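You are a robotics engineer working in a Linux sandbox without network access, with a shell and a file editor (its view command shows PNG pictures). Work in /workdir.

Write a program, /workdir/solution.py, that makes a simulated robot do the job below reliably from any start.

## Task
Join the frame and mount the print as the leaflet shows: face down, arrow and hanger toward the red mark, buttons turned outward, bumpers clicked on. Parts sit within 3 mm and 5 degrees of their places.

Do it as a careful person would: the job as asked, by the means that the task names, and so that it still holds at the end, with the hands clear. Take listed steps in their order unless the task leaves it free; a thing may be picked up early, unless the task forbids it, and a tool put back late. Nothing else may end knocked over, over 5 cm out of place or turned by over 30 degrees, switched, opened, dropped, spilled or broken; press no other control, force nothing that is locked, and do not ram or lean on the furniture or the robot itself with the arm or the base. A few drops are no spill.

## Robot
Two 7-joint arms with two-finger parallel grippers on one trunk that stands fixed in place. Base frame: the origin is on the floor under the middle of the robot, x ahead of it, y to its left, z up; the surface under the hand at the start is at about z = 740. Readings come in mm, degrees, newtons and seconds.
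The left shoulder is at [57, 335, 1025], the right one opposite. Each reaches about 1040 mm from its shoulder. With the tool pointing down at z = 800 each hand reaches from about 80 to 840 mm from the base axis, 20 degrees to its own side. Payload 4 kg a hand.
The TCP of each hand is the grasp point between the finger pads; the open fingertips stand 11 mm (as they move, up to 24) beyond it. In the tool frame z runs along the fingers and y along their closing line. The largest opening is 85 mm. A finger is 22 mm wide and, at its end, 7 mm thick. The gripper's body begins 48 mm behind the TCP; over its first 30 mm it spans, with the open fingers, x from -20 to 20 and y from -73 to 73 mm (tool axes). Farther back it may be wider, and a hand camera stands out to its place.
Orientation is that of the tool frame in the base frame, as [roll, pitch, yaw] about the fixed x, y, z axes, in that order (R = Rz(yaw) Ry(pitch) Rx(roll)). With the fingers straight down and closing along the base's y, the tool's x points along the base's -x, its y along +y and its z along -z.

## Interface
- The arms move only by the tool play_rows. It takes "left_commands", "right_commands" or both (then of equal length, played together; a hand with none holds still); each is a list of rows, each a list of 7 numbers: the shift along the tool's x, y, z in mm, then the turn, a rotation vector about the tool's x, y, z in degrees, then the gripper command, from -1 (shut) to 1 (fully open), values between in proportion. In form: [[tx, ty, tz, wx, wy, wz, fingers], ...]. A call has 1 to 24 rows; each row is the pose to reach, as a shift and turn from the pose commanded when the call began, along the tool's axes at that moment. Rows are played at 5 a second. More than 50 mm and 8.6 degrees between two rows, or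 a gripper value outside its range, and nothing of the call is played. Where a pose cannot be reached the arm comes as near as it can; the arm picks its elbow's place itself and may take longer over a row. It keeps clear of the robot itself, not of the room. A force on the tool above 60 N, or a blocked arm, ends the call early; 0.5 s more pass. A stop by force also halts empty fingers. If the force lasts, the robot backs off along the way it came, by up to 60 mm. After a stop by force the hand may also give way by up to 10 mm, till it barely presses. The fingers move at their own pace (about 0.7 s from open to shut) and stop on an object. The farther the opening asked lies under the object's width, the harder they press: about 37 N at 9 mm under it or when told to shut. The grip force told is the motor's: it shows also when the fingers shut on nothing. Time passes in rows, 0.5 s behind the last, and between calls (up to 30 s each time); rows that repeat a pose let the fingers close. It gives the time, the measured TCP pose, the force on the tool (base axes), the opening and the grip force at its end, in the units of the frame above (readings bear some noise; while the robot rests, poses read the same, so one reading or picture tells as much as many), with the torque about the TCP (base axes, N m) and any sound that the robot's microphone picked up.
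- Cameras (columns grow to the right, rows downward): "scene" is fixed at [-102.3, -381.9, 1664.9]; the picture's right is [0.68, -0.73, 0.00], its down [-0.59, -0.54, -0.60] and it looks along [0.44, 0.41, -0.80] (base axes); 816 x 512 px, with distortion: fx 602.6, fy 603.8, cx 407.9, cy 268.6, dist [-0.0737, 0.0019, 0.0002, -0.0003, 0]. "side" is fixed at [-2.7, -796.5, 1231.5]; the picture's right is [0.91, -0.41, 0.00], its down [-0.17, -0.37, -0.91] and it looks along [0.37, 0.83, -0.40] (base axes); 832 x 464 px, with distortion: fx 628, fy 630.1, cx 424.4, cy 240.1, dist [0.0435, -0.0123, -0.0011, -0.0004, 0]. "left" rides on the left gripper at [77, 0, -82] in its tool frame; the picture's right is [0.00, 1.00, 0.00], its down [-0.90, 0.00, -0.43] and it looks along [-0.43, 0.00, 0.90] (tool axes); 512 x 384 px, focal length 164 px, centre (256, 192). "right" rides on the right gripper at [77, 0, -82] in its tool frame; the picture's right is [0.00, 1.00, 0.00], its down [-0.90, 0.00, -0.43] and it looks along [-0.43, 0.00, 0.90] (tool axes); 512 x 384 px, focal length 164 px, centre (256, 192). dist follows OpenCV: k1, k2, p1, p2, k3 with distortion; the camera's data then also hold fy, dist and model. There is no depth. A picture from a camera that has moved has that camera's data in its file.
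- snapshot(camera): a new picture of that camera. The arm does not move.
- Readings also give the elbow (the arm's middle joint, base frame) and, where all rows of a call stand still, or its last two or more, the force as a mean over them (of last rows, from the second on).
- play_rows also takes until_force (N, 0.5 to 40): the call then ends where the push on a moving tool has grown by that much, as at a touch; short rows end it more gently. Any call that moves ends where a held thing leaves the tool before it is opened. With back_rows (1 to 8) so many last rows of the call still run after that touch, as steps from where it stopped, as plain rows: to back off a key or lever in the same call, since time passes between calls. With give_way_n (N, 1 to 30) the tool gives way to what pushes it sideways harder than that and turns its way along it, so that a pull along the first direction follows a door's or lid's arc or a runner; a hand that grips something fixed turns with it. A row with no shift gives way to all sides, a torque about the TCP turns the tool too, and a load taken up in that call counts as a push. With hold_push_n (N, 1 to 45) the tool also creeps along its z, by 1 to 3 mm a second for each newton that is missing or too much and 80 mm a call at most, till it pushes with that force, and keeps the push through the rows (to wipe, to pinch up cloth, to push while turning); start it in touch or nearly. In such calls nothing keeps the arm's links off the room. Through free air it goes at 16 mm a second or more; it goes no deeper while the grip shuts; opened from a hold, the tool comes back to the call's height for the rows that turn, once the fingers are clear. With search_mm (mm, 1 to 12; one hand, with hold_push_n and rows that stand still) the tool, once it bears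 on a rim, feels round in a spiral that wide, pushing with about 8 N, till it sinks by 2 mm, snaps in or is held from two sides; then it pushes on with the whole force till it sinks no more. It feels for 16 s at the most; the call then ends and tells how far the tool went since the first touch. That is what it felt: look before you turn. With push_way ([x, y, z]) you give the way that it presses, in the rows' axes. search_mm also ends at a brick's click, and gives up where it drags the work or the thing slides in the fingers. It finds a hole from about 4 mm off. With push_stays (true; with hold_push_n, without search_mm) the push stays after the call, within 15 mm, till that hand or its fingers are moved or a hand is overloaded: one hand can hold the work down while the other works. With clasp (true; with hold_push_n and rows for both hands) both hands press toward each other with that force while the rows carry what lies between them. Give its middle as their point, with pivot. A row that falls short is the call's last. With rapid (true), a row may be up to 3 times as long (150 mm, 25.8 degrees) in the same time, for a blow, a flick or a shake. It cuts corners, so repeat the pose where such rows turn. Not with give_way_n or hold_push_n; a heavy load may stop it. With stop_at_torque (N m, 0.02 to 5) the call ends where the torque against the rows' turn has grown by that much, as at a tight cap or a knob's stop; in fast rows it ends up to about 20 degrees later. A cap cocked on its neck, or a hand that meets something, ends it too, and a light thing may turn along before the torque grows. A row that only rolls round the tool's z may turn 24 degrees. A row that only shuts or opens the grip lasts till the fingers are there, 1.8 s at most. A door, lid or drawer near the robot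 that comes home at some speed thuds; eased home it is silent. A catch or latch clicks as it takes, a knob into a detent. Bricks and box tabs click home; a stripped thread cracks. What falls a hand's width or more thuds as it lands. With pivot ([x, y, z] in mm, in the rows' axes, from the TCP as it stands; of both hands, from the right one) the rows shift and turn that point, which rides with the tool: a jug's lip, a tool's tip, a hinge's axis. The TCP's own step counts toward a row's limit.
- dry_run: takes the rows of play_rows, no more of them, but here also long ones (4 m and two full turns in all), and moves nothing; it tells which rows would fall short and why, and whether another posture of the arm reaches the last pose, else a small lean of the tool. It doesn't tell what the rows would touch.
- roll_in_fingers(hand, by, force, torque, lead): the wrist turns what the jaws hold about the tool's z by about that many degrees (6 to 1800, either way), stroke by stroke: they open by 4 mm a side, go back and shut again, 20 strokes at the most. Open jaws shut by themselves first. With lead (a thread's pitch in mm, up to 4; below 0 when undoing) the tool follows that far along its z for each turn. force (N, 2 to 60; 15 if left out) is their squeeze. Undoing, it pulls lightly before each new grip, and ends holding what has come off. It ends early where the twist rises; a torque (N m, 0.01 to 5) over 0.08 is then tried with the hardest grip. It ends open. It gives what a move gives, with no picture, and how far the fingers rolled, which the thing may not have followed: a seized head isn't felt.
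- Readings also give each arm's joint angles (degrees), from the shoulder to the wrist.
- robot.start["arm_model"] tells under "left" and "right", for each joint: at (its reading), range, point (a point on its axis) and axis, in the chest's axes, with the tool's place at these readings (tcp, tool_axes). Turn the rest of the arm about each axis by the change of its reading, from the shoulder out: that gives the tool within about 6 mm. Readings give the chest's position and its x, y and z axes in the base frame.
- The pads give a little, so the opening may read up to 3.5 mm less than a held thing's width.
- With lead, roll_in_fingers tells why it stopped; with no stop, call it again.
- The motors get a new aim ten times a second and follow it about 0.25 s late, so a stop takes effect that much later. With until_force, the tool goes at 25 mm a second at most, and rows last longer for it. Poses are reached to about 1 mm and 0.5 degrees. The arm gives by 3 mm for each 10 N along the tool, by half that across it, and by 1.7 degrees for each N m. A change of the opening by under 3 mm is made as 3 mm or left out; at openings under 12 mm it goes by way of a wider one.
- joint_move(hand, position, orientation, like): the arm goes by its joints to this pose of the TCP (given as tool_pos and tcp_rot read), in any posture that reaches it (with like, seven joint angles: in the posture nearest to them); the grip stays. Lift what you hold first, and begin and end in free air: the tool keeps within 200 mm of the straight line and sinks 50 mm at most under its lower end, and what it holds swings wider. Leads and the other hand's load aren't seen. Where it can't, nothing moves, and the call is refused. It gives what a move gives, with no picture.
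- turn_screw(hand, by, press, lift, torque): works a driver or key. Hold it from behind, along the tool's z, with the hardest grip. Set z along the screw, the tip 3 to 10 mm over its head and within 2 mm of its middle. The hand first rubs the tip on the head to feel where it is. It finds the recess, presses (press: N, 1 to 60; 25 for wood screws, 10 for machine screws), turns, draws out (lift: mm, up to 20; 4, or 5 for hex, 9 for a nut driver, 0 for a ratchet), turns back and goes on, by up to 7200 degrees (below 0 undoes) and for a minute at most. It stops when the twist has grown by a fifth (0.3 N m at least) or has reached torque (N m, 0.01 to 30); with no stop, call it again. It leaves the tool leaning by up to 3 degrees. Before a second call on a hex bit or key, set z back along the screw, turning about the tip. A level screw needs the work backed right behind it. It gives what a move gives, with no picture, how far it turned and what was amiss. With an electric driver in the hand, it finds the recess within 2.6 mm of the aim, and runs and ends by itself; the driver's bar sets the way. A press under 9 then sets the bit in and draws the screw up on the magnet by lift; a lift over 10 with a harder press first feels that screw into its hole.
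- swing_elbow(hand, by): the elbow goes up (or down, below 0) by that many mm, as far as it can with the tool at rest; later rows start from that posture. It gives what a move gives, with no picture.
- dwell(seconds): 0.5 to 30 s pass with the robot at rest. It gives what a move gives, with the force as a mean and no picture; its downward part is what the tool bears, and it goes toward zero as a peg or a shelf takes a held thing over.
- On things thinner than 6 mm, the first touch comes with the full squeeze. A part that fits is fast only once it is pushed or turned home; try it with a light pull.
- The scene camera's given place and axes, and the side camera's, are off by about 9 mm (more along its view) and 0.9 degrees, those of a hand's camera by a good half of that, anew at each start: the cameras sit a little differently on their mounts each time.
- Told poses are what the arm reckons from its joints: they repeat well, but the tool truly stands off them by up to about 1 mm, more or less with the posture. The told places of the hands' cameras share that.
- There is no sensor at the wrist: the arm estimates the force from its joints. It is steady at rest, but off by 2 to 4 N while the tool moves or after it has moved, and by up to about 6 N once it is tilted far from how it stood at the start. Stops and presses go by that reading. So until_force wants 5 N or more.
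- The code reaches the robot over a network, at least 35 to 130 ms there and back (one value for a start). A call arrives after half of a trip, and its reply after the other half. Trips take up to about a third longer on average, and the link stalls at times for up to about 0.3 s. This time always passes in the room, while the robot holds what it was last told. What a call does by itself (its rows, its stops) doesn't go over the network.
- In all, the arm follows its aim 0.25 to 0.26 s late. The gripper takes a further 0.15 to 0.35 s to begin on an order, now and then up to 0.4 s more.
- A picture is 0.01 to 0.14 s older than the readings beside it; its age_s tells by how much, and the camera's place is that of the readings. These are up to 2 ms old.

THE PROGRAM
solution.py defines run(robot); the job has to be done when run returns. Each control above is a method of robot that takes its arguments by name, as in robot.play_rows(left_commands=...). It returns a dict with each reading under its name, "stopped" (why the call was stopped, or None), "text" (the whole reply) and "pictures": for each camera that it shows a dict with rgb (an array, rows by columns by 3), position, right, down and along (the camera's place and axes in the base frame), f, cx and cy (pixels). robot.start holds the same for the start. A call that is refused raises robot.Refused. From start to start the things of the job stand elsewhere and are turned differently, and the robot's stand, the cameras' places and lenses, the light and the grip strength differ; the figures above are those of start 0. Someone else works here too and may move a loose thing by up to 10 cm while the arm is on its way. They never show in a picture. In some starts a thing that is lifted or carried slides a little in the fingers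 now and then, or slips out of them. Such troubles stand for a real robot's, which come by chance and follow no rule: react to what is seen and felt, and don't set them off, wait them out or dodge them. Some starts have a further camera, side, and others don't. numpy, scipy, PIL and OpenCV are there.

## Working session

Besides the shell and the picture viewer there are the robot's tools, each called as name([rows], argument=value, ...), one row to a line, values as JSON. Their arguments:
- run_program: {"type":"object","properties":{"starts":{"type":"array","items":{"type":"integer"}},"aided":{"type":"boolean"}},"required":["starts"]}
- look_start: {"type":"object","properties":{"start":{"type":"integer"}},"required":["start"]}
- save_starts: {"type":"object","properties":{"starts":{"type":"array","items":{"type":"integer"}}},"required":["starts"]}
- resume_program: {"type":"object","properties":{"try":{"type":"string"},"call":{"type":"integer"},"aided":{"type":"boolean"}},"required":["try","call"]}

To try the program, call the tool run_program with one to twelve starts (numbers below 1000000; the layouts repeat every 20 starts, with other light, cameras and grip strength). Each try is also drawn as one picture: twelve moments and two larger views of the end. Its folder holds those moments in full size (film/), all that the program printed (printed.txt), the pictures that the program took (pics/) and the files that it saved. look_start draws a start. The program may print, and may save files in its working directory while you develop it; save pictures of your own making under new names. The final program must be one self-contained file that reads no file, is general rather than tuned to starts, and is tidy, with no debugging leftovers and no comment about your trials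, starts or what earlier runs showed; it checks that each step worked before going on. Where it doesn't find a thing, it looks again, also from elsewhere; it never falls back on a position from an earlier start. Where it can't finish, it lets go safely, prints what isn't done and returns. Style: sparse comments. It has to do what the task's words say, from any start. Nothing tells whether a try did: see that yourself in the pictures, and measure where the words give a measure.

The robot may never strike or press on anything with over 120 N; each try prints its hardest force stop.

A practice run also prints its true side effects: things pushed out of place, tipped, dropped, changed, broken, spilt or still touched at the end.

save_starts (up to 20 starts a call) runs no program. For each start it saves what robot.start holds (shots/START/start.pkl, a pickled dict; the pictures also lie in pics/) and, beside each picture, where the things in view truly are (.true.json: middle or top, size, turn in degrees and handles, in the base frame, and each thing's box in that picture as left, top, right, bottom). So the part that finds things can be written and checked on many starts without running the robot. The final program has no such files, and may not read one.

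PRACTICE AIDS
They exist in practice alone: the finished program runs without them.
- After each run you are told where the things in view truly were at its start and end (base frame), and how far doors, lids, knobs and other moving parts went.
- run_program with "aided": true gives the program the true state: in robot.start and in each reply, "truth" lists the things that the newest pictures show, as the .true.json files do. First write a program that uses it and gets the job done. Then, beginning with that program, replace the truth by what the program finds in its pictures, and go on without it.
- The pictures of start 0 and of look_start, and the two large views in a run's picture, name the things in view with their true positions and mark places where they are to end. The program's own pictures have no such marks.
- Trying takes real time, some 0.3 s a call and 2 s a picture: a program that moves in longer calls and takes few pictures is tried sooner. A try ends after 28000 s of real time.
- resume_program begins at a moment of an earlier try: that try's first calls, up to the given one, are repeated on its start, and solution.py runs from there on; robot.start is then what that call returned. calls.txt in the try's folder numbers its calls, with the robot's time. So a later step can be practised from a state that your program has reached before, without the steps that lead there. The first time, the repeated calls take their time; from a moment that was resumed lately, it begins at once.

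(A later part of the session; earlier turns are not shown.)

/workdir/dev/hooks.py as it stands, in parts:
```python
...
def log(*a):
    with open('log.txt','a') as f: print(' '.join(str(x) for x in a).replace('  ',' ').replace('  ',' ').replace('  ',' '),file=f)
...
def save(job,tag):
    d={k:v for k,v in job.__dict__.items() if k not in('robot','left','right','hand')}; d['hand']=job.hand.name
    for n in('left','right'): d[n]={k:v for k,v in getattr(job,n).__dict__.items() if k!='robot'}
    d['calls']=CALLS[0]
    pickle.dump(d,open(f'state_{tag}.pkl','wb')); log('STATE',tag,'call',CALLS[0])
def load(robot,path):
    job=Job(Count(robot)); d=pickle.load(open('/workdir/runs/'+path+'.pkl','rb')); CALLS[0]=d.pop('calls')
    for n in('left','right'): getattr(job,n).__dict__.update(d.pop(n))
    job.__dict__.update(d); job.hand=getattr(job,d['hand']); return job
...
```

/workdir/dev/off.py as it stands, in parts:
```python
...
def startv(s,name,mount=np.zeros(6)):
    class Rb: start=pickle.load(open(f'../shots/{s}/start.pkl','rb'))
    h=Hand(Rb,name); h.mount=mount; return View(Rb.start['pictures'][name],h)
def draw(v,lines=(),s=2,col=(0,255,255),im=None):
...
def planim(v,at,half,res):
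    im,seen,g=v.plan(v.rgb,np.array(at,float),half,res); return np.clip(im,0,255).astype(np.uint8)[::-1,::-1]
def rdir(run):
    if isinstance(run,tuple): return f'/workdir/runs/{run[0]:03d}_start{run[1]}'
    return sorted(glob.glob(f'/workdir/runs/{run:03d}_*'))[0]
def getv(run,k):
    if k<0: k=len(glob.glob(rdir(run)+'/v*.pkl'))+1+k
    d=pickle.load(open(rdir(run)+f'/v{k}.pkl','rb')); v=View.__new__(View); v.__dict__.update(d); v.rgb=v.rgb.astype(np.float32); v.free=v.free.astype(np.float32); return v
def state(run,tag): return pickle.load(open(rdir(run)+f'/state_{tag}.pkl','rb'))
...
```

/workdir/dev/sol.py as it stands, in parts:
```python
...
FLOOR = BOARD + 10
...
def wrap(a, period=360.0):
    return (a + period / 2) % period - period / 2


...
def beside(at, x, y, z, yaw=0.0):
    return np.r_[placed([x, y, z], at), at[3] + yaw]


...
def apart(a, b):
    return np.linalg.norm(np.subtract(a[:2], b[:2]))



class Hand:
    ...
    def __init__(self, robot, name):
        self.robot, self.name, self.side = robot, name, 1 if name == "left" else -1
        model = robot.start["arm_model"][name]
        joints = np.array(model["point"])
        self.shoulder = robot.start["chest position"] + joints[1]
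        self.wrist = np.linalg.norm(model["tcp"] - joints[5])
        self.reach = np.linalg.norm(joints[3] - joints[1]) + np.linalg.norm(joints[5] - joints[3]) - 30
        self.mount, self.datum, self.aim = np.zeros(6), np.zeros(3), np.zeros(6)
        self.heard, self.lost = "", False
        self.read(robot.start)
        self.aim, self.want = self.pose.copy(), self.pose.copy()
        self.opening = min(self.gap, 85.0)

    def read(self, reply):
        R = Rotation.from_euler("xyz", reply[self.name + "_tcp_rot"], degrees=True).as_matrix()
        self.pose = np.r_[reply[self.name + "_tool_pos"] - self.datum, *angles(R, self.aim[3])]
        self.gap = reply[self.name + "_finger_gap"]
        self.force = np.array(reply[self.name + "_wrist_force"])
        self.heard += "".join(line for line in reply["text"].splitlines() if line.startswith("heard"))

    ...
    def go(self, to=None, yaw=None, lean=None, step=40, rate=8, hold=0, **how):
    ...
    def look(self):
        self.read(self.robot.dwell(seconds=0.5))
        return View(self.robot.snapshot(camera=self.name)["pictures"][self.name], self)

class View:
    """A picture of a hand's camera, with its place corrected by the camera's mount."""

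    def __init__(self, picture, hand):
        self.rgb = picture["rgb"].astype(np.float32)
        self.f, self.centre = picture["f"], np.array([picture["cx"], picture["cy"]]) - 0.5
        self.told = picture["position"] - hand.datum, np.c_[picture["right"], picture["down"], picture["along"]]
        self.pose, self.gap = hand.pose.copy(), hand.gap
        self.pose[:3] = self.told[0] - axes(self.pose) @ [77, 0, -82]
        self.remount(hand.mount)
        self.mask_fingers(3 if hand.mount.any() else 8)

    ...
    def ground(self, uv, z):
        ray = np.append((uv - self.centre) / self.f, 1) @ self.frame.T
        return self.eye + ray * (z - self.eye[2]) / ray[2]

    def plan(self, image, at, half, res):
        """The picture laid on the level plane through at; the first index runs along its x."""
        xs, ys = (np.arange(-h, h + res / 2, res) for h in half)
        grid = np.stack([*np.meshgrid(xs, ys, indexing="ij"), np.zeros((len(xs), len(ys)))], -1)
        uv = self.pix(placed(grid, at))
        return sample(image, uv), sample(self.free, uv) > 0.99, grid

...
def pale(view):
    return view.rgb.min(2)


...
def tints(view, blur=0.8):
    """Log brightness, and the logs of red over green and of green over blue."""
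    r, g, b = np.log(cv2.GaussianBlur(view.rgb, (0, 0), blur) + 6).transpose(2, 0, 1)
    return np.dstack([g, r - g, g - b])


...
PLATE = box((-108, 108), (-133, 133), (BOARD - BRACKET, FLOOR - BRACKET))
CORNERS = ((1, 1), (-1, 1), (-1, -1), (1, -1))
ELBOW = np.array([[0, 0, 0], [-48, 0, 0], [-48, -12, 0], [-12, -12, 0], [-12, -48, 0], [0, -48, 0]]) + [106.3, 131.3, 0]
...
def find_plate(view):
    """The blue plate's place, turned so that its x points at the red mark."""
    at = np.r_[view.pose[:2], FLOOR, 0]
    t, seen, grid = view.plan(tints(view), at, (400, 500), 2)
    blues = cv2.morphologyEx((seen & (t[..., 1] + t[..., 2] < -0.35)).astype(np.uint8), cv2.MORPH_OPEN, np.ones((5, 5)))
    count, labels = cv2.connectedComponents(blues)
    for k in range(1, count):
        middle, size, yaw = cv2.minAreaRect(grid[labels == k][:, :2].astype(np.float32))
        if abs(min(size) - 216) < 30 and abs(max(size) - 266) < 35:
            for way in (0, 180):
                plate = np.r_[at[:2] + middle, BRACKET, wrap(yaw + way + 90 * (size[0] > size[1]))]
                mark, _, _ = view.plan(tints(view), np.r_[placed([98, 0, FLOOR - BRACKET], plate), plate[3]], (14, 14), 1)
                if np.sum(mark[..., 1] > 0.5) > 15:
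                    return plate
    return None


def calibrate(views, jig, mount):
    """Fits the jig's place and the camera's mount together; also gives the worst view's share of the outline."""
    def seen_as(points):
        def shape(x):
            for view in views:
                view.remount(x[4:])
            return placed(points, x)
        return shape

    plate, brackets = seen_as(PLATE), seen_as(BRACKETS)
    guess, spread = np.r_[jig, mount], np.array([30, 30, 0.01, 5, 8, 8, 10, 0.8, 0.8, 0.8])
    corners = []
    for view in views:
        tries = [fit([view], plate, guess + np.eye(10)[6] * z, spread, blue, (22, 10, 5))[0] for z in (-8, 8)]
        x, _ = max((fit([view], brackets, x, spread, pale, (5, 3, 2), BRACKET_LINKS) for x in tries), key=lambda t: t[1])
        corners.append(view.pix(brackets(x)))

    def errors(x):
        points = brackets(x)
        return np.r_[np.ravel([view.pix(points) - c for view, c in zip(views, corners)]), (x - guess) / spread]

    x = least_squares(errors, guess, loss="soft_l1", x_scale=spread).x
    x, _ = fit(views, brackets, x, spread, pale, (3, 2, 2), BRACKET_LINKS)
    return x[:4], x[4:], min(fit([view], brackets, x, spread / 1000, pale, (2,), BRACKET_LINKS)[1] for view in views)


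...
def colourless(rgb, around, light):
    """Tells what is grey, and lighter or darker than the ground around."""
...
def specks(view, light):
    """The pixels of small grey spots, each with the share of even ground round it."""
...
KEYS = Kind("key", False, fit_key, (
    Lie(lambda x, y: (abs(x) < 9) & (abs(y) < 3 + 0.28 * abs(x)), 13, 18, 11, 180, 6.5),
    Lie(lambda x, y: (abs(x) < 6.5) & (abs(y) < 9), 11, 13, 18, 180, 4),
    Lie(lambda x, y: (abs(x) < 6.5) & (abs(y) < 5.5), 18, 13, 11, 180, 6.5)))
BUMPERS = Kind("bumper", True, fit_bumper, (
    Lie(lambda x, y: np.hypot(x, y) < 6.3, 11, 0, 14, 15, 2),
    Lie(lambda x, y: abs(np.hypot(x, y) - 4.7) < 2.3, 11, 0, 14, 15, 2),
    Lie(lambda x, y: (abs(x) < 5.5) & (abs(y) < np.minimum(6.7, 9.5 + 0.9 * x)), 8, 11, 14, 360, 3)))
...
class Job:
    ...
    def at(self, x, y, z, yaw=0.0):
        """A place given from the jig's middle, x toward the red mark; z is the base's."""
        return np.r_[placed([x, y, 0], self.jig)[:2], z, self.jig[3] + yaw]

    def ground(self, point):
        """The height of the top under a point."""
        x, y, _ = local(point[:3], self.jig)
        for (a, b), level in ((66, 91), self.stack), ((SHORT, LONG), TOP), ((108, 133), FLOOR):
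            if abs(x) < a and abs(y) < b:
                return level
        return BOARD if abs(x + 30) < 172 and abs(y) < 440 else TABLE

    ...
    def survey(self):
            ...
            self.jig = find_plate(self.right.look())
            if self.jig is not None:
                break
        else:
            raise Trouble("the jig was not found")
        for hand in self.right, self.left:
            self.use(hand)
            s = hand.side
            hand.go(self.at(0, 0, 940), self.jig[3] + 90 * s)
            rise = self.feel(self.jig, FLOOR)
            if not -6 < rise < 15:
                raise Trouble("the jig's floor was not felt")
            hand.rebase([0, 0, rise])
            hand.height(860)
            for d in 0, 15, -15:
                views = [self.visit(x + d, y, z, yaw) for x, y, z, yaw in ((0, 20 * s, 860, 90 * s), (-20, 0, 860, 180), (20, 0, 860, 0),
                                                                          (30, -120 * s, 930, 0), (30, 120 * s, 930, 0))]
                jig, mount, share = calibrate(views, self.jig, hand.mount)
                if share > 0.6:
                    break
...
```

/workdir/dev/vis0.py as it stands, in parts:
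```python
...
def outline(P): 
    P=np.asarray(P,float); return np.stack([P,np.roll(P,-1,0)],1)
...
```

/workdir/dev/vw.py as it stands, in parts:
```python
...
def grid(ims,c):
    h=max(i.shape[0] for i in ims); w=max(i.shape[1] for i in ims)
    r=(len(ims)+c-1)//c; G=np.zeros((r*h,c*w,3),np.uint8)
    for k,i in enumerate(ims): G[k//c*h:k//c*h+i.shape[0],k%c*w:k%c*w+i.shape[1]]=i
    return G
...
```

save_starts(starts=[60,61,62,63,64,65,66,67,68,69,70,71,72,73,74,75,76,77,78,79])

```text
shots/60: start.pkl, pics/000_scene.true.json, pics/000_right.true.json, pics/000_left.true.json, pics/000_side.true.json
shots/61: start.pkl, pics/000_scene.true.json, pics/000_right.true.json, pics/000_left.true.json, pics/000_side.true.json
shots/62: start.pkl, pics/000_scene.true.json, pics/000_right.true.json, pics/000_left.true.json, pics/000_side.true.json
shots/63: start.pkl, pics/000_scene.true.json, pics/000_right.true.json, pics/000_left.true.json, pics/000_side.true.json
shots/64: start.pkl, pics/000_scene.true.json, pics/000_right.true.json, pics/000_left.true.json, pics/000_side.true.json
shots/65: start.pkl, pics/000_scene.true.json, pics/000_right.true.json, pics/000_left.true.json, pics/000_side.true.json
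shots/66: start.pkl, pics/000_scene.true.json, pics/000_right.true.json, pics/000_left.true.json, pics/000_side.true.json
shots/67: start.pkl, pics/000_scene.true.json, pics/000_right.true.json, pics/000_left.true.json, pics/000_side.true.json
shots/68: start.pkl, pics/000_scene.true.json, pics/000_right.true.json, pics/000_left.true.json, pics/000_side.true.json
shots/69: start.pkl, pics/000_scene.true.json, pics/000_right.true.json, pics/000_left.true.json, pics/000_side.true.json
shots/70: start.pkl, pics/000_scene.true.json, pics/000_right.true.json, pics/000_left.true.json, pics/000_side.true.json
shots/71: start.pkl, pics/000_scene.true.json, pics/000_right.true.json, pics/000_left.true.json, pics/000_side.true.json
shots/72: start.pkl, pics/000_scene.true.json, pics/000_right.true.json, pics/000_left.true.json, pics/000_side.true.json
shots/73: start.pkl, pics/000_scene.true.json, pics/000_right.true.json, pics/000_left.true.json, pics/000_side.true.json
shots/74: start.pkl, pics/000_scene.true.json, pics/000_right.true.json, pics/000_left.true.json, pics/000_side.true.json
shots/75: start.pkl, pics/000_scene.true.json, pics/000_right.true.json, pics/000_left.true.json, pics/000_side.true.json
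shots/76: start.pkl, pics/000_scene.true.json, pics/000_right.true.json, pics/000_left.true.json, pics/000_side.true.json
shots/77: start.pkl, pics/000_scene.true.json, pics/000_right.true.json, pics/000_left.true.json, pics/000_side.true.json
shots/78: start.pkl, pics/000_scene.true.json, pics/000_right.true.json, pics/000_left.true.json, pics/000_side.true.json
shots/79: start.pkl, pics/000_scene.true.json, pics/000_right.true.json, pics/000_left.true.json, pics/000_side.true.json
```

save_starts(starts=[80,81,82,83,84,85,86,87,88,89,90,91,92,93,94,95,96,97,98,99])

```text
shots/80: start.pkl, pics/000_scene.true.json, pics/000_right.true.json, pics/000_left.true.json, pics/000_side.true.json
shots/81: start.pkl, pics/000_scene.true.json, pics/000_right.true.json, pics/000_left.true.json, pics/000_side.true.json
shots/82: start.pkl, pics/000_scene.true.json, pics/000_right.true.json, pics/000_left.true.json, pics/000_side.true.json
shots/83: start.pkl, pics/000_scene.true.json, pics/000_right.true.json, pics/000_left.true.json, pics/000_side.true.json
shots/84: start.pkl, pics/000_scene.true.json, pics/000_right.true.json, pics/000_left.true.json, pics/000_side.true.json
shots/85: start.pkl, pics/000_scene.true.json, pics/000_right.true.json, pics/000_left.true.json, pics/000_side.true.json
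shots/86: start.pkl, pics/000_scene.true.json, pics/000_right.true.json, pics/000_left.true.json, pics/000_side.true.json
shots/87: start.pkl, pics/000_scene.true.json, pics/000_right.true.json, pics/000_left.true.json, pics/000_side.true.json
shots/88: start.pkl, pics/000_scene.true.json, pics/000_right.true.json, pics/000_left.true.json, pics/000_side.true.json
shots/89: start.pkl, pics/000_scene.true.json, pics/000_right.true.json, pics/000_left.true.json, pics/000_side.true.json
shots/90: start.pkl, pics/000_scene.true.json, pics/000_right.true.json, pics/000_left.true.json, pics/000_side.true.json
shots/91: start.pkl, pics/000_scene.true.json, pics/000_right.true.json, pics/000_left.true.json, pics/000_side.true.json
shots/92: start.pkl, pics/000_scene.true.json, pics/000_right.true.json, pics/000_left.true.json, pics/000_side.true.json
shots/93: start.pkl, pics/000_scene.true.json, pics/000_right.true.json, pics/000_left.true.json, pics/000_side.true.json
shots/94: start.pkl, pics/000_scene.true.json, pics/000_right.true.json, pics/000_left.true.json, pics/000_side.true.json
shots/95: start.pkl, pics/000_scene.true.json, pics/000_right.true.json, pics/000_left.true.json, pics/000_side.true.json
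shots/96: start.pkl, pics/000_scene.true.json, pics/000_right.true.json, pics/000_left.true.json, pics/000_side.true.json
shots/97: start.pkl, pics/000_scene.true.json, pics/000_right.true.json, pics/000_left.true.json, pics/000_side.true.json
shots/98: start.pkl, pics/000_scene.true.json, pics/000_right.true.json, pics/000_left.true.json, pics/000_side.true.json
shots/99: start.pkl, pics/000_scene.true.json, pics/000_right.true.json, pics/000_left.true.json, pics/000_side.true.json
```

```bash
cd /workdir/dev && cat > q3.py <<'E'
from off import *
import os
S=[s for s in range(100) if os.path.exists(f'../shots/{s}/start.pkl')]
for name in 'right','left':
    ims=[]
    for s in S:
        im=pickle.load(open(f'../shots/{s}/start.pkl','rb'))['pictures'][name]['rgb']
        t=cv2.resize(im[:260],(150,76),interpolation=cv2.INTER_AREA).copy()
        cv2.putText(t,str(s),(2,72),0,0.4,(0,255,255),1); ims.append(t)
    vw.save('q3'+name,vw.grid(ims,10))
E
python3 q3.py
```

```text
(no output)
```

View /workdir/view/q3right.png

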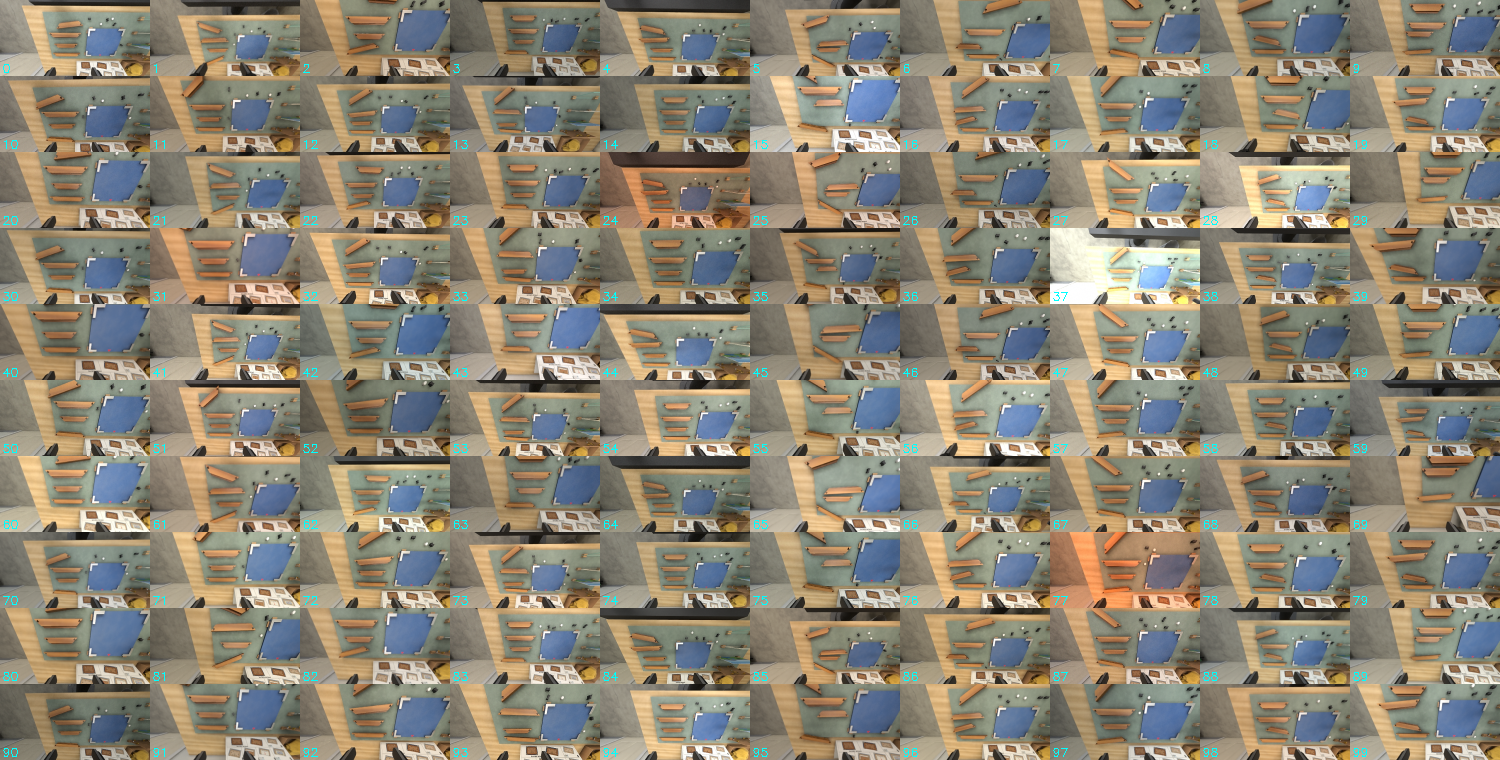

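View /workdir/view/q3left.png

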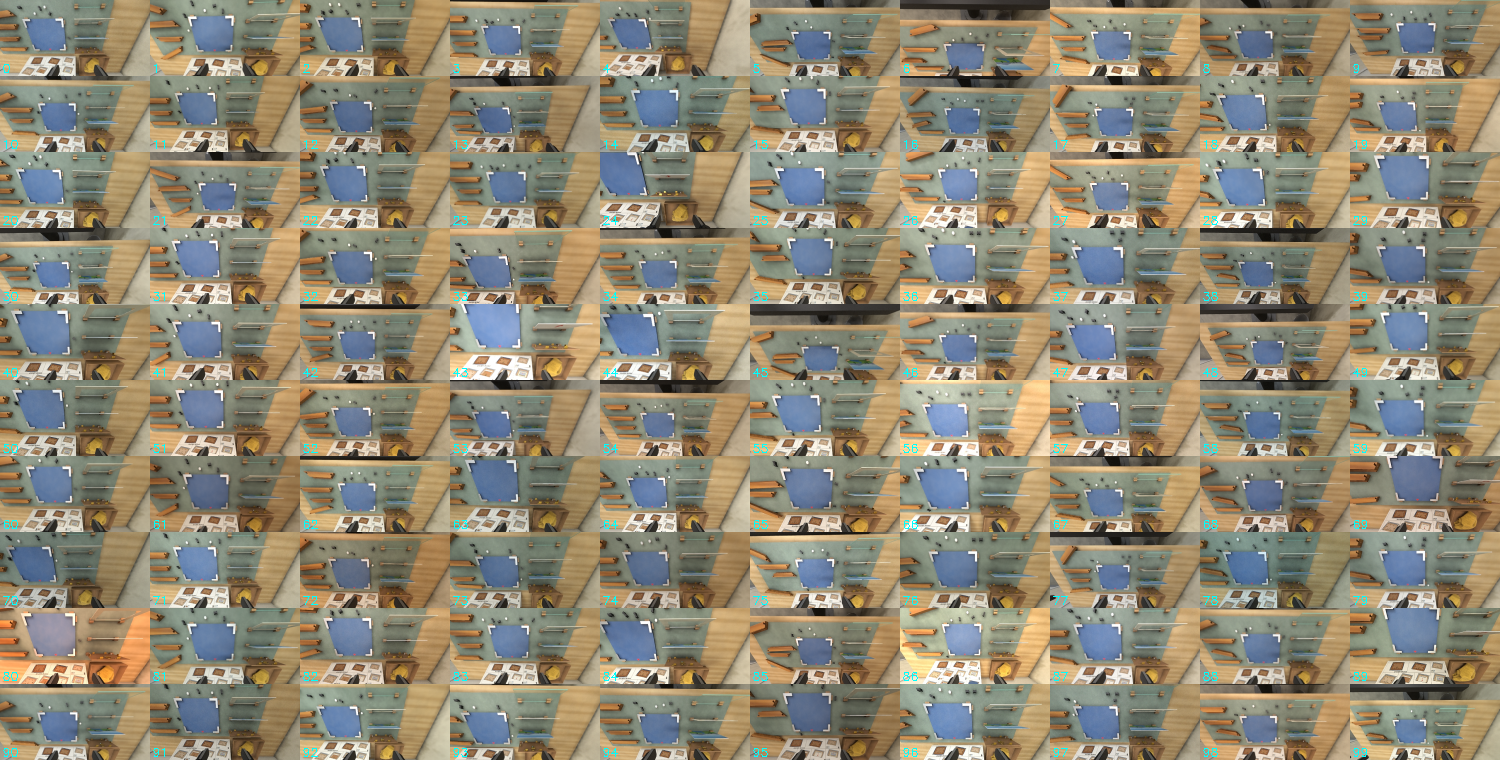

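```bash
cd /workdir/dev && cat > q4.py <<'E'
from off import *
ims=[]
for s in 37,77:
    P=pickle.load(open(f'../shots/{s}/start.pkl','rb'))['pictures']
    ims+=[P['right']['rgb'],P['left']['rgb'],cv2.resize(P['scene']['rgb'],(512,321))]
vw.save('q4',vw.grid(ims,3))
E
python3 q4.py
```

```text
(no output)
```

View /workdir/view/q4.png

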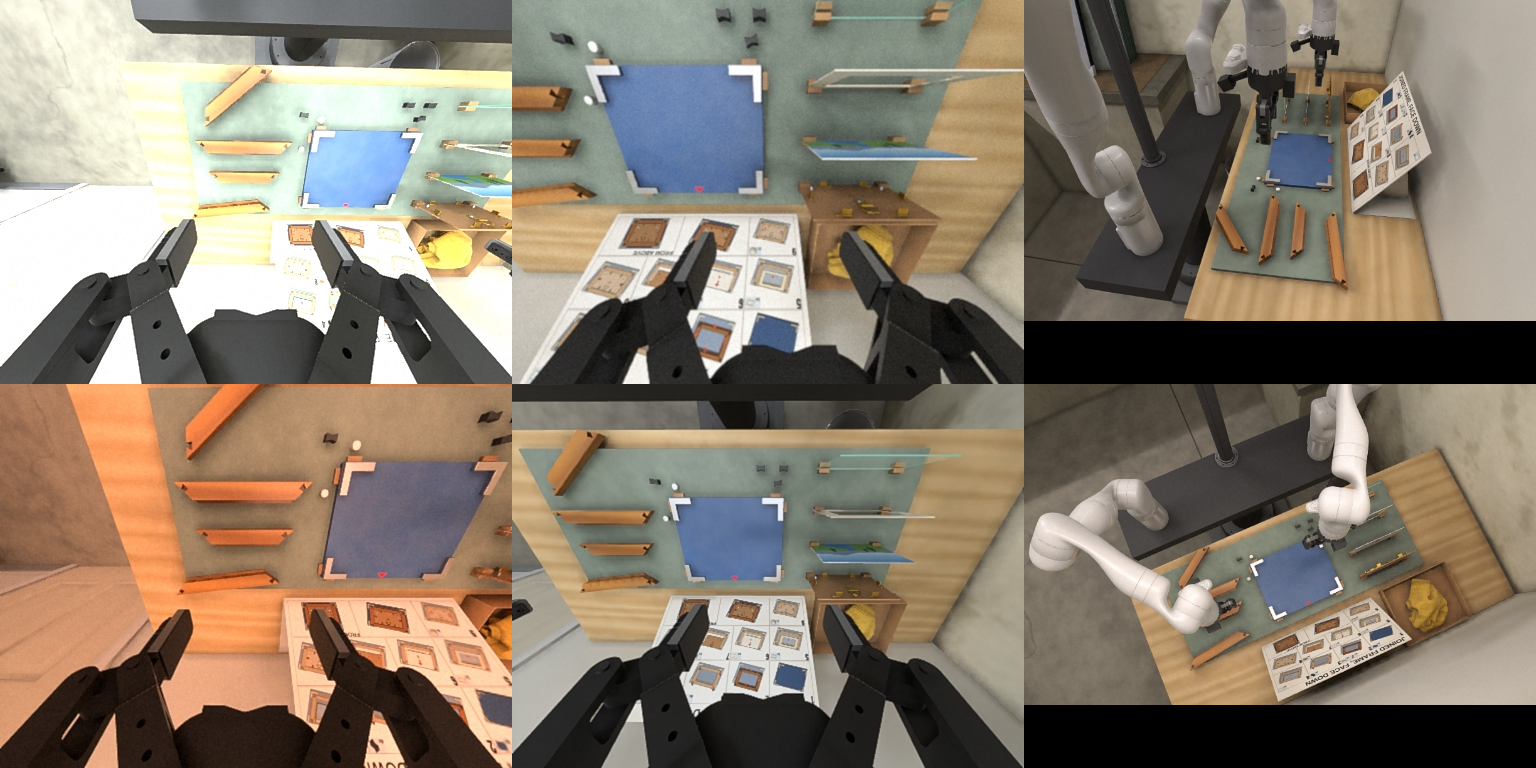

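```bash
cd /workdir/dev && cat > q5.py <<'E'
from off import *
import os
def med(v,at,half):
    im,seen,_=v.plan(v.rgb,np.array(at,float),half,4)
    return np.median(im[seen],0) if seen.sum()>20 else np.full(3,np.nan)
for s in 28,25:
    st=state((33,s),9); j=st['jig']
    for k in range(1,16):
        v=getv((33,s),k); print(s,k,v.pose[:4].round(),med(v,[*j[:2],762,0],(70,90)).round(),med(v,[j[0]-150,j[1],752,0],(30,130)).round())
J={0:(417,50),2:(417,50),9:(417,50),11:(417,50),1:(467,50),13:(467,50),16:(467,50),17:(467,50),19:(467,50),3:(417,150),4:(417,150),5:(467,0),7:(467,0),14:(467,0),18:(467,0),6:(467,-50),8:(467,150),10:(467,150),12:(467,100),15:(417,100)}
R=[]
for s in range(100):
    for name in 'right','left':
        v=startv(s,name); x,y=J[s%20]; k=-1 if name=='right' else 1
        R.append(np.r_[s,k,med(v,[x,y,762,0],(70,90)),med(v,[x-150,y,752,0],(30,130)),med(v,[x-30,y+k*490,740,0],(100,25))])
R=np.array(R); np.save('/tmp/cols.npy',R)
M=np.nanmedian(R[:,2:],0); print(M)
g=M[:3]/R[:,2:5]
N=R[:,2:]*np.tile(g,3)
print(np.nanpercentile(N,[1,5,50,95,99],axis=0).round())
for r,n,gg in zip(R,N,g):
    if np.abs(np.log(gg)).max()>0.22 or np.ptp(np.log(gg))>0.2: print(r[:2],gg,n[3:].round())
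E
python3 q5.py 2>&1 | grep -v Warn
```

```text
28 1 [438.  -0. 999.   0.] [127. 160. 213.] [200. 210. 190.]
28 2 [464. 128. 859. -90.] [109. 133. 176.] [186. 196. 178.]
28 3 [ 443.  149.  859. -180.] [131. 157. 205.] [193. 205. 184.]
28 4 [484. 149. 859.  -0.] [104. 130. 175.] [188. 197. 178.]
28 5 [450. 208. 930.  -0.] [124. 153. 203.] [196. 207. 186.]
28 6 [494.  29. 929.   0.] [142. 179. 238.] [222. 235. 211.]
28 7 [467. 169. 859.  90.] [ 90. 116. 156.] [155. 168. 151.]
28 8 [449. 149. 859. 180.] [ 88. 110. 144.] [132. 144. 132.]
28 9 [488. 149. 860.   0.] [ 89. 116. 157.] [153. 164. 149.]
28 10 [498.  29. 928.   0.] [ 90. 116. 156.] [133. 144. 129.]
28 11 [498. 268. 929.   0.] [ 97. 123. 163.] [138. 149. 135.]
28 12 [345. 443. 929.   0.] [105. 139. 189.] [161. 174. 157.]
28 13 [425. 445. 929.   0.] [100. 132. 178.] [152. 164. 148.]
28 14 [510. 444. 928.  -0.] [105. 137. 184.] [152. 164. 148.]
28 15 [595. 444. 929.  -0.] [107. 138. 182.] [nan nan nan]
25 1 [439.  -1. 998.   0.] [ 95. 110. 144.] [143. 144. 127.]
25 2 [465. -20. 859. -90.] [ 91. 106. 139.] [161. 161. 143.]
25 3 [ 445.   -1.  859. -180.] [ 98. 112. 144.] [146. 147. 130.]
25 4 [485.  -1. 859.  -0.] [ 76.  90. 120.] [142. 141. 125.]
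25 5 [494. 119. 929.  -0.] [104. 123. 162.] [160. 160. 141.]
25 6 [ 495. -120.  929.    0.] [ 94. 113. 149.] [154. 154. 136.]
25 7 [468.  20. 859.  90.] [ 85. 111. 157.] [161. 177. 166.]
25 8 [448.   0. 859. 180.] [ 85. 106. 145.] [130. 143. 135.]
25 9 [488.   0. 860.   0.] [ 73.  98. 140.] [148. 163. 153.]
25 10 [ 497. -120.  929.    0.] [ 82. 109. 156.] [141. 156. 146.]
25 11 [498. 120. 929.  -0.] [102. 131. 180.] [160. 176. 166.]
25 12 [345. 295. 930.  -0.] [ 91. 122. 173.] [147. 162. 152.]
25 13 [426. 295. 930.  -0.] [ 96. 129. 182.] [157. 173. 163.]
25 14 [510. 296. 929.  -0.] [ 92. 122. 172.] [150. 165. 155.]
25 15 [595. 296. 929.  -0.] [100. 132. 184.] [nan nan nan]
[ 93.16 117.45 157.13 139.16 148.14 132.45 190.54 157.84 112.  ]
[[ 93. 117. 157. 119. 130. 117. 153. 131.  95.]
 [ 93. 117. 157. 124. 135. 123. 161. 137.  97.]
 [ 93. 117. 157. 138. 149. 132. 187. 157. 112.]
 [ 93. 117. 157. 156. 162. 140. 232. 186. 131.]
 [ 93. 117. 157. 160. 165. 143. 240. 195. 138.]]
[ 3. -1.] [1.33 1.28 1.23] [149. 154. 133. 206. 167. 115.]
[ 8. -1.] [1.31 1.23 1.16] [156. 162. 136. 250. 201. 137.]
[ 9. -1.] [1.27 1.21 1.15] [165. 170. 145. 239. 191. 130.]
[15. -1.] [0.87 0.84 0.78] [139. 144. 132. 210. 173. 125.]
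[24. -1.] [0.97 1.19 1.33] [130. 140. 122. 208. 172. 122.]
[26. -1.] [1.25 1.2  1.16] [149. 154. 132. 217. 173. 120.]
[26.  1.] [0.75 0.79 0.82] [124. 137. 128. 168. 146. 108.]
[28. -1.] [0.75 0.73 0.72] [141. 145. 130. 190. 164. 119.]
[37. -1.] [0.63 0.6  0.62] [150. 152. 150. 162. 152. 143.]
[42. -1.] [1.26 1.12 1.04] [149. 153. 132. 225. 179. 124.]
[43.  1.] [0.7  0.72 0.74] [ nan  nan  nan 156. 134.  99.]
[48. -1.] [1.34 1.28 1.27] [151. 156. 133. 227. 181. 124.]
[56.  1.] [0.69 0.73 0.75] [136. 147. 136. 173. 146. 106.]
[58. -1.] [1.26 1.17 1.11] [156. 162. 138. 238. 191. 132.]
[63. -1.] [1.27 1.21 1.17] [145. 152. 130. 232. 186. 129.]
[68. -1.] [1.32 1.28 1.2 ] [152. 157. 133. 250. 200. 138.]
[77. -1.] [0.86 1.14 1.33] [152. 160. 140. 215. 178. 124.]
[80.  1.] [0.61 0.79 0.95] [119. 132. 124. 153. 132.  98.]
[86.  1.] [0.66 0.73 0.79] [127. 143. 132. 162. 143. 104.]
[90. -1.] [1.49 1.41 1.35] [150. 154. 132. 230. 183. 125.]
```

```bash
cd /workdir && python3 - <<'E'
import re
def sub(f,a,b):
    s=open(f).read(); assert s.count(a)==1,(f,a,s.count(a)); open(f,'w').write(s.replace(a,b))
sub('src/c_view.py','''self.rgb = picture["rgb"].astype(np.float32)''','''self.rgb = np.float32(np.minimum(picture["rgb"] * hand.gain, 255))''')
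sub('src/c_view.py','''"""A picture of a hand's camera, with its place corrected by the camera's mount."""''','''"""A picture of a hand's camera, with its colours and its place corrected."""''')
sub('src/b_hand.py','''self.mount, self.datum, self.aim = np.zeros(6), np.zeros(3), np.zeros(6)''','''self.gain, self.mount, self.datum, self.aim = np.ones(3), np.zeros(6), np.zeros(3), np.zeros(6)''')
sub('src/d_shapes.py','''    blues = cv2.morphologyEx((seen & (t[..., 1] + t[..., 2] < -0.35)).astype(np.uint8), cv2.MORPH_OPEN, np.ones((5, 5)))
''','''    warmth = t[..., 1] + t[..., 2]
    blues = cv2.morphologyEx(np.uint8(seen & (warmth < np.percentile(warmth[seen], 3) + 0.28)), cv2.MORPH_OPEN, np.ones((5, 5)))
''')
sub('src/d_shapes.py','''if np.sum(mark[..., 1] > 0.5) > 15:''','''if np.sum(mark[..., 1] > np.median(t[labels == k][:, 1]) + 0.7) > 15:''')
sub('src/d_shapes.py','''def calibrate(''','''def balance(view, jig):
    """The gains that give the jig's plate its true colour in this camera."""
    rgb, seen, _ = view.plan(view.rgb, np.r_[jig[:2], FLOOR, jig[3]], (70, 90), 4)
    return PLATE_BLUE / np.median(rgb[seen], 0)


def calibrate(''')
sub('src/d_shapes.py','''CORNERS = (''','''PLATE_BLUE = np.array([88, 111, 150])
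CORNERS = (''')
sub('src/e_job.py','''            hand.go(self.at(0, 0, 940), self.jig[3] + 90 * s)
''','''            hand.go(self.at(0, 0, 940), self.jig[3] + 90 * s)
            hand.gain = balance(hand.look(), self.jig)
            log('gain', hand.gain)
''')
E
dev/mk.sh; cd dev; cat > q6.py <<'E'
from off import *
import sol
J={0:(417,50),2:(417,50),9:(417,50),11:(417,50),1:(467,50),13:(467,50),16:(467,50),17:(467,50),19:(467,50),3:(417,150),4:(417,150),5:(467,0),7:(467,0),14:(467,0),18:(467,0),6:(467,-50),8:(467,150),10:(467,150),12:(467,100),15:(417,100)}
bad=[]
for s in range(100):
    for name in 'right','left':
        p=find_plate(startv(s,name))
        if p is None or apart(p,J[s%20])>20 or abs(p[3])>5: bad.append((s,name[0],None if p is None else p.round()))
print(len(bad),bad)
print([find_plate(getv((33,24),k)) for k in (1,2)])
data=[]
for s in (21,22,23,25,26,28,30,32,35):
    for t,k in pickle.load(open(rdir((33,s))+'/parts.pkl','rb')):
        if k is None: print('no view',s,t); continue
        data.append((s,t,getv((33,s),k)))
print(len(data))
vw.save('q6',vw.grid([planim(v,np.r_[t['centre'][:2],765,0],(18,18),0.25) for s,t,v in data],10))
E
python3 q6.py
```

```text
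4 [(29, 'r', None), (37, 'r', None), (41, 'r', array([473.,  29., 770.,   0.])), (69, 'r', None)]
[array([419.24, 148.91, 770.  ,   0.  ]), array([419.56, 150.22, 770.  ,   0.  ])]
54
```

View /workdir/view/q6.png

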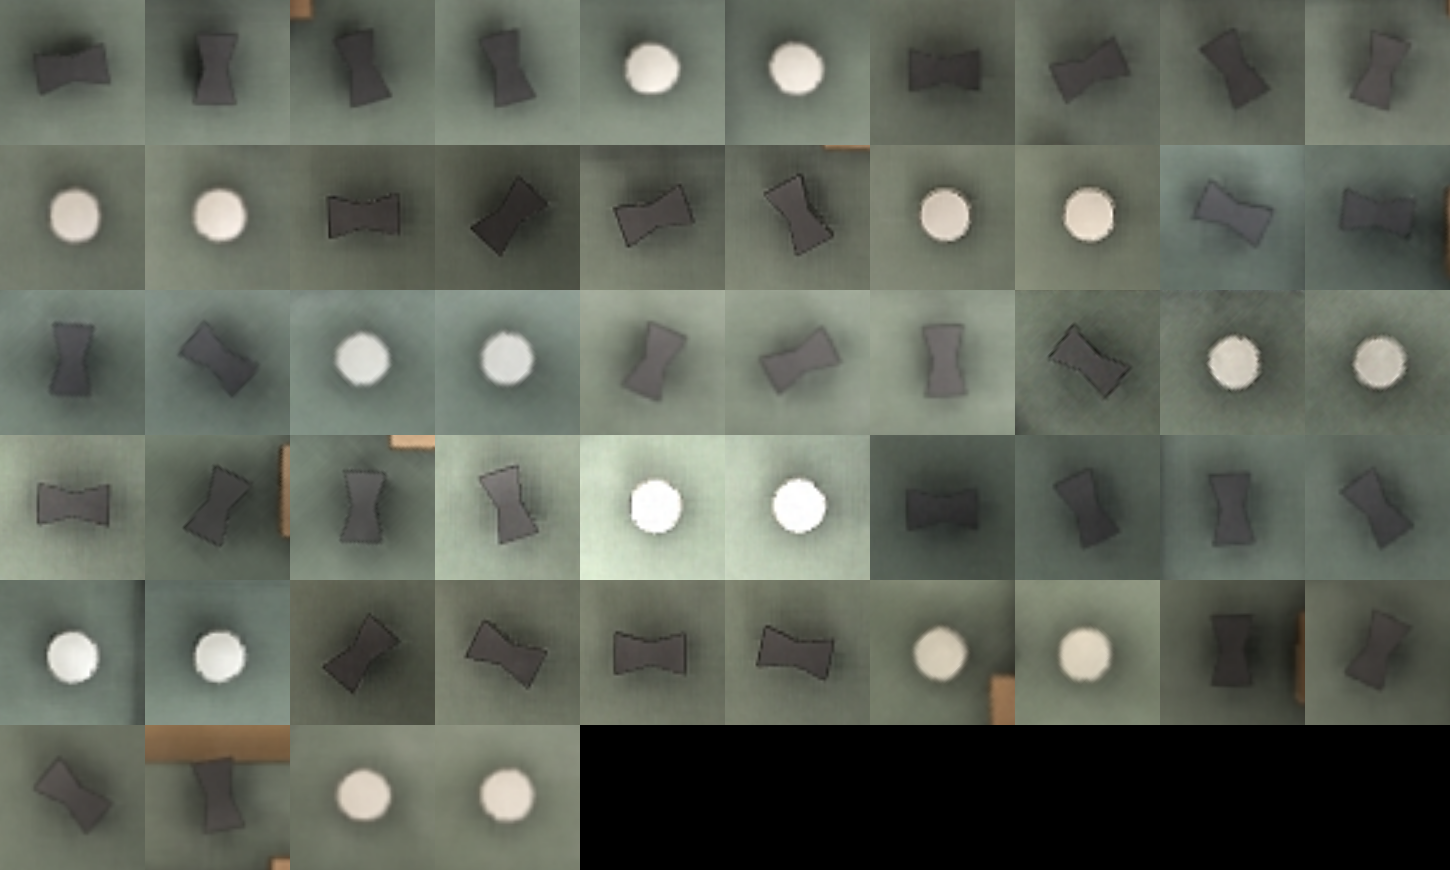

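```bash
cd /workdir/dev && cat > pd.py <<'E'
from off import *
import sol
def bal(v,g): v.rgb=np.float32(np.minimum(v.rgb*g,255)); v.__dict__.pop('soft',0); return v
def dataset():
    data=[]
    for s in (21,22,23,25,26,28,30,32,35):
        j=state((33,s),9)['jig']; G={'right':balance(getv((33,s),5),j),'left':balance(getv((33,s),10),j)}
        names={int(l.split()[1]):l.split()[2] for l in open(rdir((33,s))+'/log.txt') if l.startswith('VIEW')}
        for t,k in pickle.load(open(rdir((33,s))+'/parts.pkl','rb')):
            data.append(((s,k),KEYS if 'key' in t['name'] else BUMPERS,0,np.r_[t['centre'][:2],752,t['yaw']],bal(getv((33,s),k),G[names[k]])))
    for k,kind,lie,p in ((2,KEYS,1,[465,30,762,0]),(6,KEYS,0,[465,29,762,90]),(10,KEYS,2,[463,29,762,0]),(14,BUMPERS,2,[465,-32,762,0]),(18,BUMPERS,1,[463,-31,762,0]),(22,BUMPERS,2,[465,-31,762,0]),(26,BUMPERS,0,[463,-30,762,0])):
        for d in 0,1: data.append(((7,k+d),kind,lie,np.array(p,float),getv((30,7),k+d)))
    for k,p in ((34,[252.6,-79.9,752,90]),(39,[257,43,752,27]),(44,[283,99,752,0]),(46,[429,209,752,0])): data.append(((0,k),KEYS,0,np.array(p,float),getv((32,0),k)))
    return data
E
cat > q7.py <<'E'
from pd import *
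from multiprocessing import Pool
cv2.setNumThreads(1)
def mk(w,s,blur):
    def like(view,point):
        t=tints(view,blur); c=np.median(view.plan(t,np.r_[point[:3],0],(2,2),0.5)[0],(0,1))
        return np.float32(s/(s+np.linalg.norm((t-c)*[w,1,1],axis=2)))
    return like
def scores(view,foot,kind,like,c1=2,c2=6):
    def crisp(image): return cv2.GaussianBlur(image,(0,0),c1)-cv2.GaussianBlur(image,(0,0),c2)
    image=pale(view) if kind.light else like(view,foot+[0,0,11]); out=[]
    for lie in kind.lies:
        model=crisp(np.float32(lie.outline(*np.mgrid[-48:49,-48:49]/4))); tries=[]
        for yaw in range(0,lie.period,4):
            at=np.r_[foot[:3],yaw]
            sc=cv2.matchTemplate(crisp(view.plan(image,at+[0,0,lie.level,0],(21,21),0.25)[0]),model,cv2.TM_CCOEFF_NORMED)
            x,y=np.array(np.unravel_index(sc.argmax(),sc.shape))/4-9
            tries.append((sc.max(),beside(at,x,y,0)))
        out.append(max(tries,key=lambda t:t[0]))
    return out
D=[d for d in dataset() if d[1] is KEYS]
feet=[]
for tag,kind,lie,p,v in D:
    F=[v.ground(uv,p[2]+7) for uv,e in specks(v,kind.light)]
    f=min(F,key=lambda f:apart(f,p),default=None)
    if f is None or apart(f,p)>8: print('no speck',tag); f=p[:3]+[1,1,0]
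    feet.append(np.r_[f[:2],p[2]])
print('speck off',np.percentile([apart(f,d[3]) for f,d in zip(feet,D)],[50,90,100]))
def ev(a):
    like=likeness if a is None else mk(*a); R=[]
    for (tag,kind,lie,p,v),f in zip(D,feet):
        o=scores(v,f,kind,like); R.append([o[lie][0],o[lie][0]-max(x[0] for i,x in enumerate(o) if i!=lie),apart(o[lie][1],p),abs(wrap(o[lie][1][3]-p[3],180))*(tag[0]>20)])
    R=np.array(R); return a,'score',np.sort(R[:,0])[[0,1,2,len(R)//2]],'margin',np.sort(R[:,1])[[0,1,2,len(R)//2]],'err',R[:,2:].max(0),D[R[:,0].argmin()][0],D[R[:,1].argmin()][0]
with Pool(8) as P:
    for r in P.map(ev,[None,(0.05,0.1,0.5),(0.1,0.1,0.5),(0.2,0.1,0.5),(0.1,0.05,0.5),(0.1,0.3,0.5),(0.1,0.1,0.8),(0.0,0.1,0.7)]): print(*r)
E
nproc; time python3 q7.py
```

```text
2
no speck (21, 18)
no speck (23, 19)
speck off [1.55 2.76 4.62]
None score [0.34 0.4  0.42 0.63] margin [-0.09 -0.08 -0.01  0.18] err [4.77 7.  ] (0, 44) (0, 44)
(0.05, 0.1, 0.5) score [0.27 0.65 0.65 0.79] margin [-0.13  0.05  0.08  0.31] err [5.04 3.  ] (0, 44) (0, 44)
(0.1, 0.1, 0.5) score [0.34 0.66 0.67 0.79] margin [-0.07  0.04  0.06  0.31] err [1.43 3.  ] (0, 44) (0, 44)
(0.2, 0.1, 0.5) score [0.38 0.68 0.68 0.8 ] margin [-0.01  0.02  0.03  0.32] err [1.43 3.  ] (0, 44) (0, 44)
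(0.1, 0.05, 0.5) score [0.35 0.56 0.56 0.74] margin [-0.08 -0.08 -0.06  0.28] err [2.28 3.  ] (0, 44) (7, 2)
(0.1, 0.3, 0.5) score [0.32 0.63 0.68 0.82] margin [-0.09  0.2   0.22  0.35] err [1.25 3.  ] (0, 44) (0, 44)
(0.1, 0.1, 0.8) score [0.36 0.59 0.61 0.77] margin [-0.09 -0.01  0.01  0.3 ] err [1.68 3.  ] (0, 44) (0, 44)
(0.0, 0.1, 0.7) score [0.27 0.59 0.63 0.76] margin [-0.16 -0.02  0.03  0.29] err [5.04 3.  ] (0, 44) (0, 44)
real	1m11.681s
user	2m16.980s
sys	0m1.301s
```

```bash
cd /workdir/dev && cat > q8.py <<'E'
from pd import *
D=[d for d in dataset() if d[1] is KEYS]
T=np.array([np.median(v.plan(tints(v),np.r_[p[:2],p[2]+13,0],(2,2),0.5)[0],(0,1)) for tag,kind,lie,p,v in D]); print(np.percentile(T,[0,10,50,90,100],axis=0))
ims=[]
for tag,kind,lie,p,v in D:
    if tag in((21,18),(23,19),(0,44),(0,46)):
        at=np.r_[p[:2],FLOOR,0]; rgb,seen,grid=v.plan(v.soft,at,(70,70),1)
        spot=colourless(rgb,cv2.medianBlur(rgb.astype(np.uint8),45).astype(np.float32),False)&seen
        print(tag,p,v.pose,seen[60:80,60:80].mean())
        ims+=[vw.up(np.uint8(rgb*(0.5+0.5*seen[...,None])),2),vw.up(np.dstack([np.uint8(spot*255)]*3),2)]
vw.save('q8',vw.grid(ims[::2]+ims[1::2],4))
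E
python3 q8.py
```

```text
[[ 4.01 -0.01  0.01]
 [ 4.19 -0.    0.01]
 [ 4.36  0.03  0.03]
 [ 4.56  0.05  0.05]
 [ 4.73  0.06  0.06]]
(21, 18) [337. 119. 752. 178.] [416.59 116.64 822.2    0.     0.1    0.  ] 1.0
(23, 19) [289.  93. 752. -70.] [291.5   13.29 821.73 -90.     0.2    0.  ] 1.0
(0, 44) [283.  99. 752.   0.] [363.65  99.82 822.16   0.2   -0.1    0.1 ] 1.0
(0, 46) [429. 209. 752.   0.] [376.14 154.85 822.1  225.1    0.21   0.21] 1.0
```

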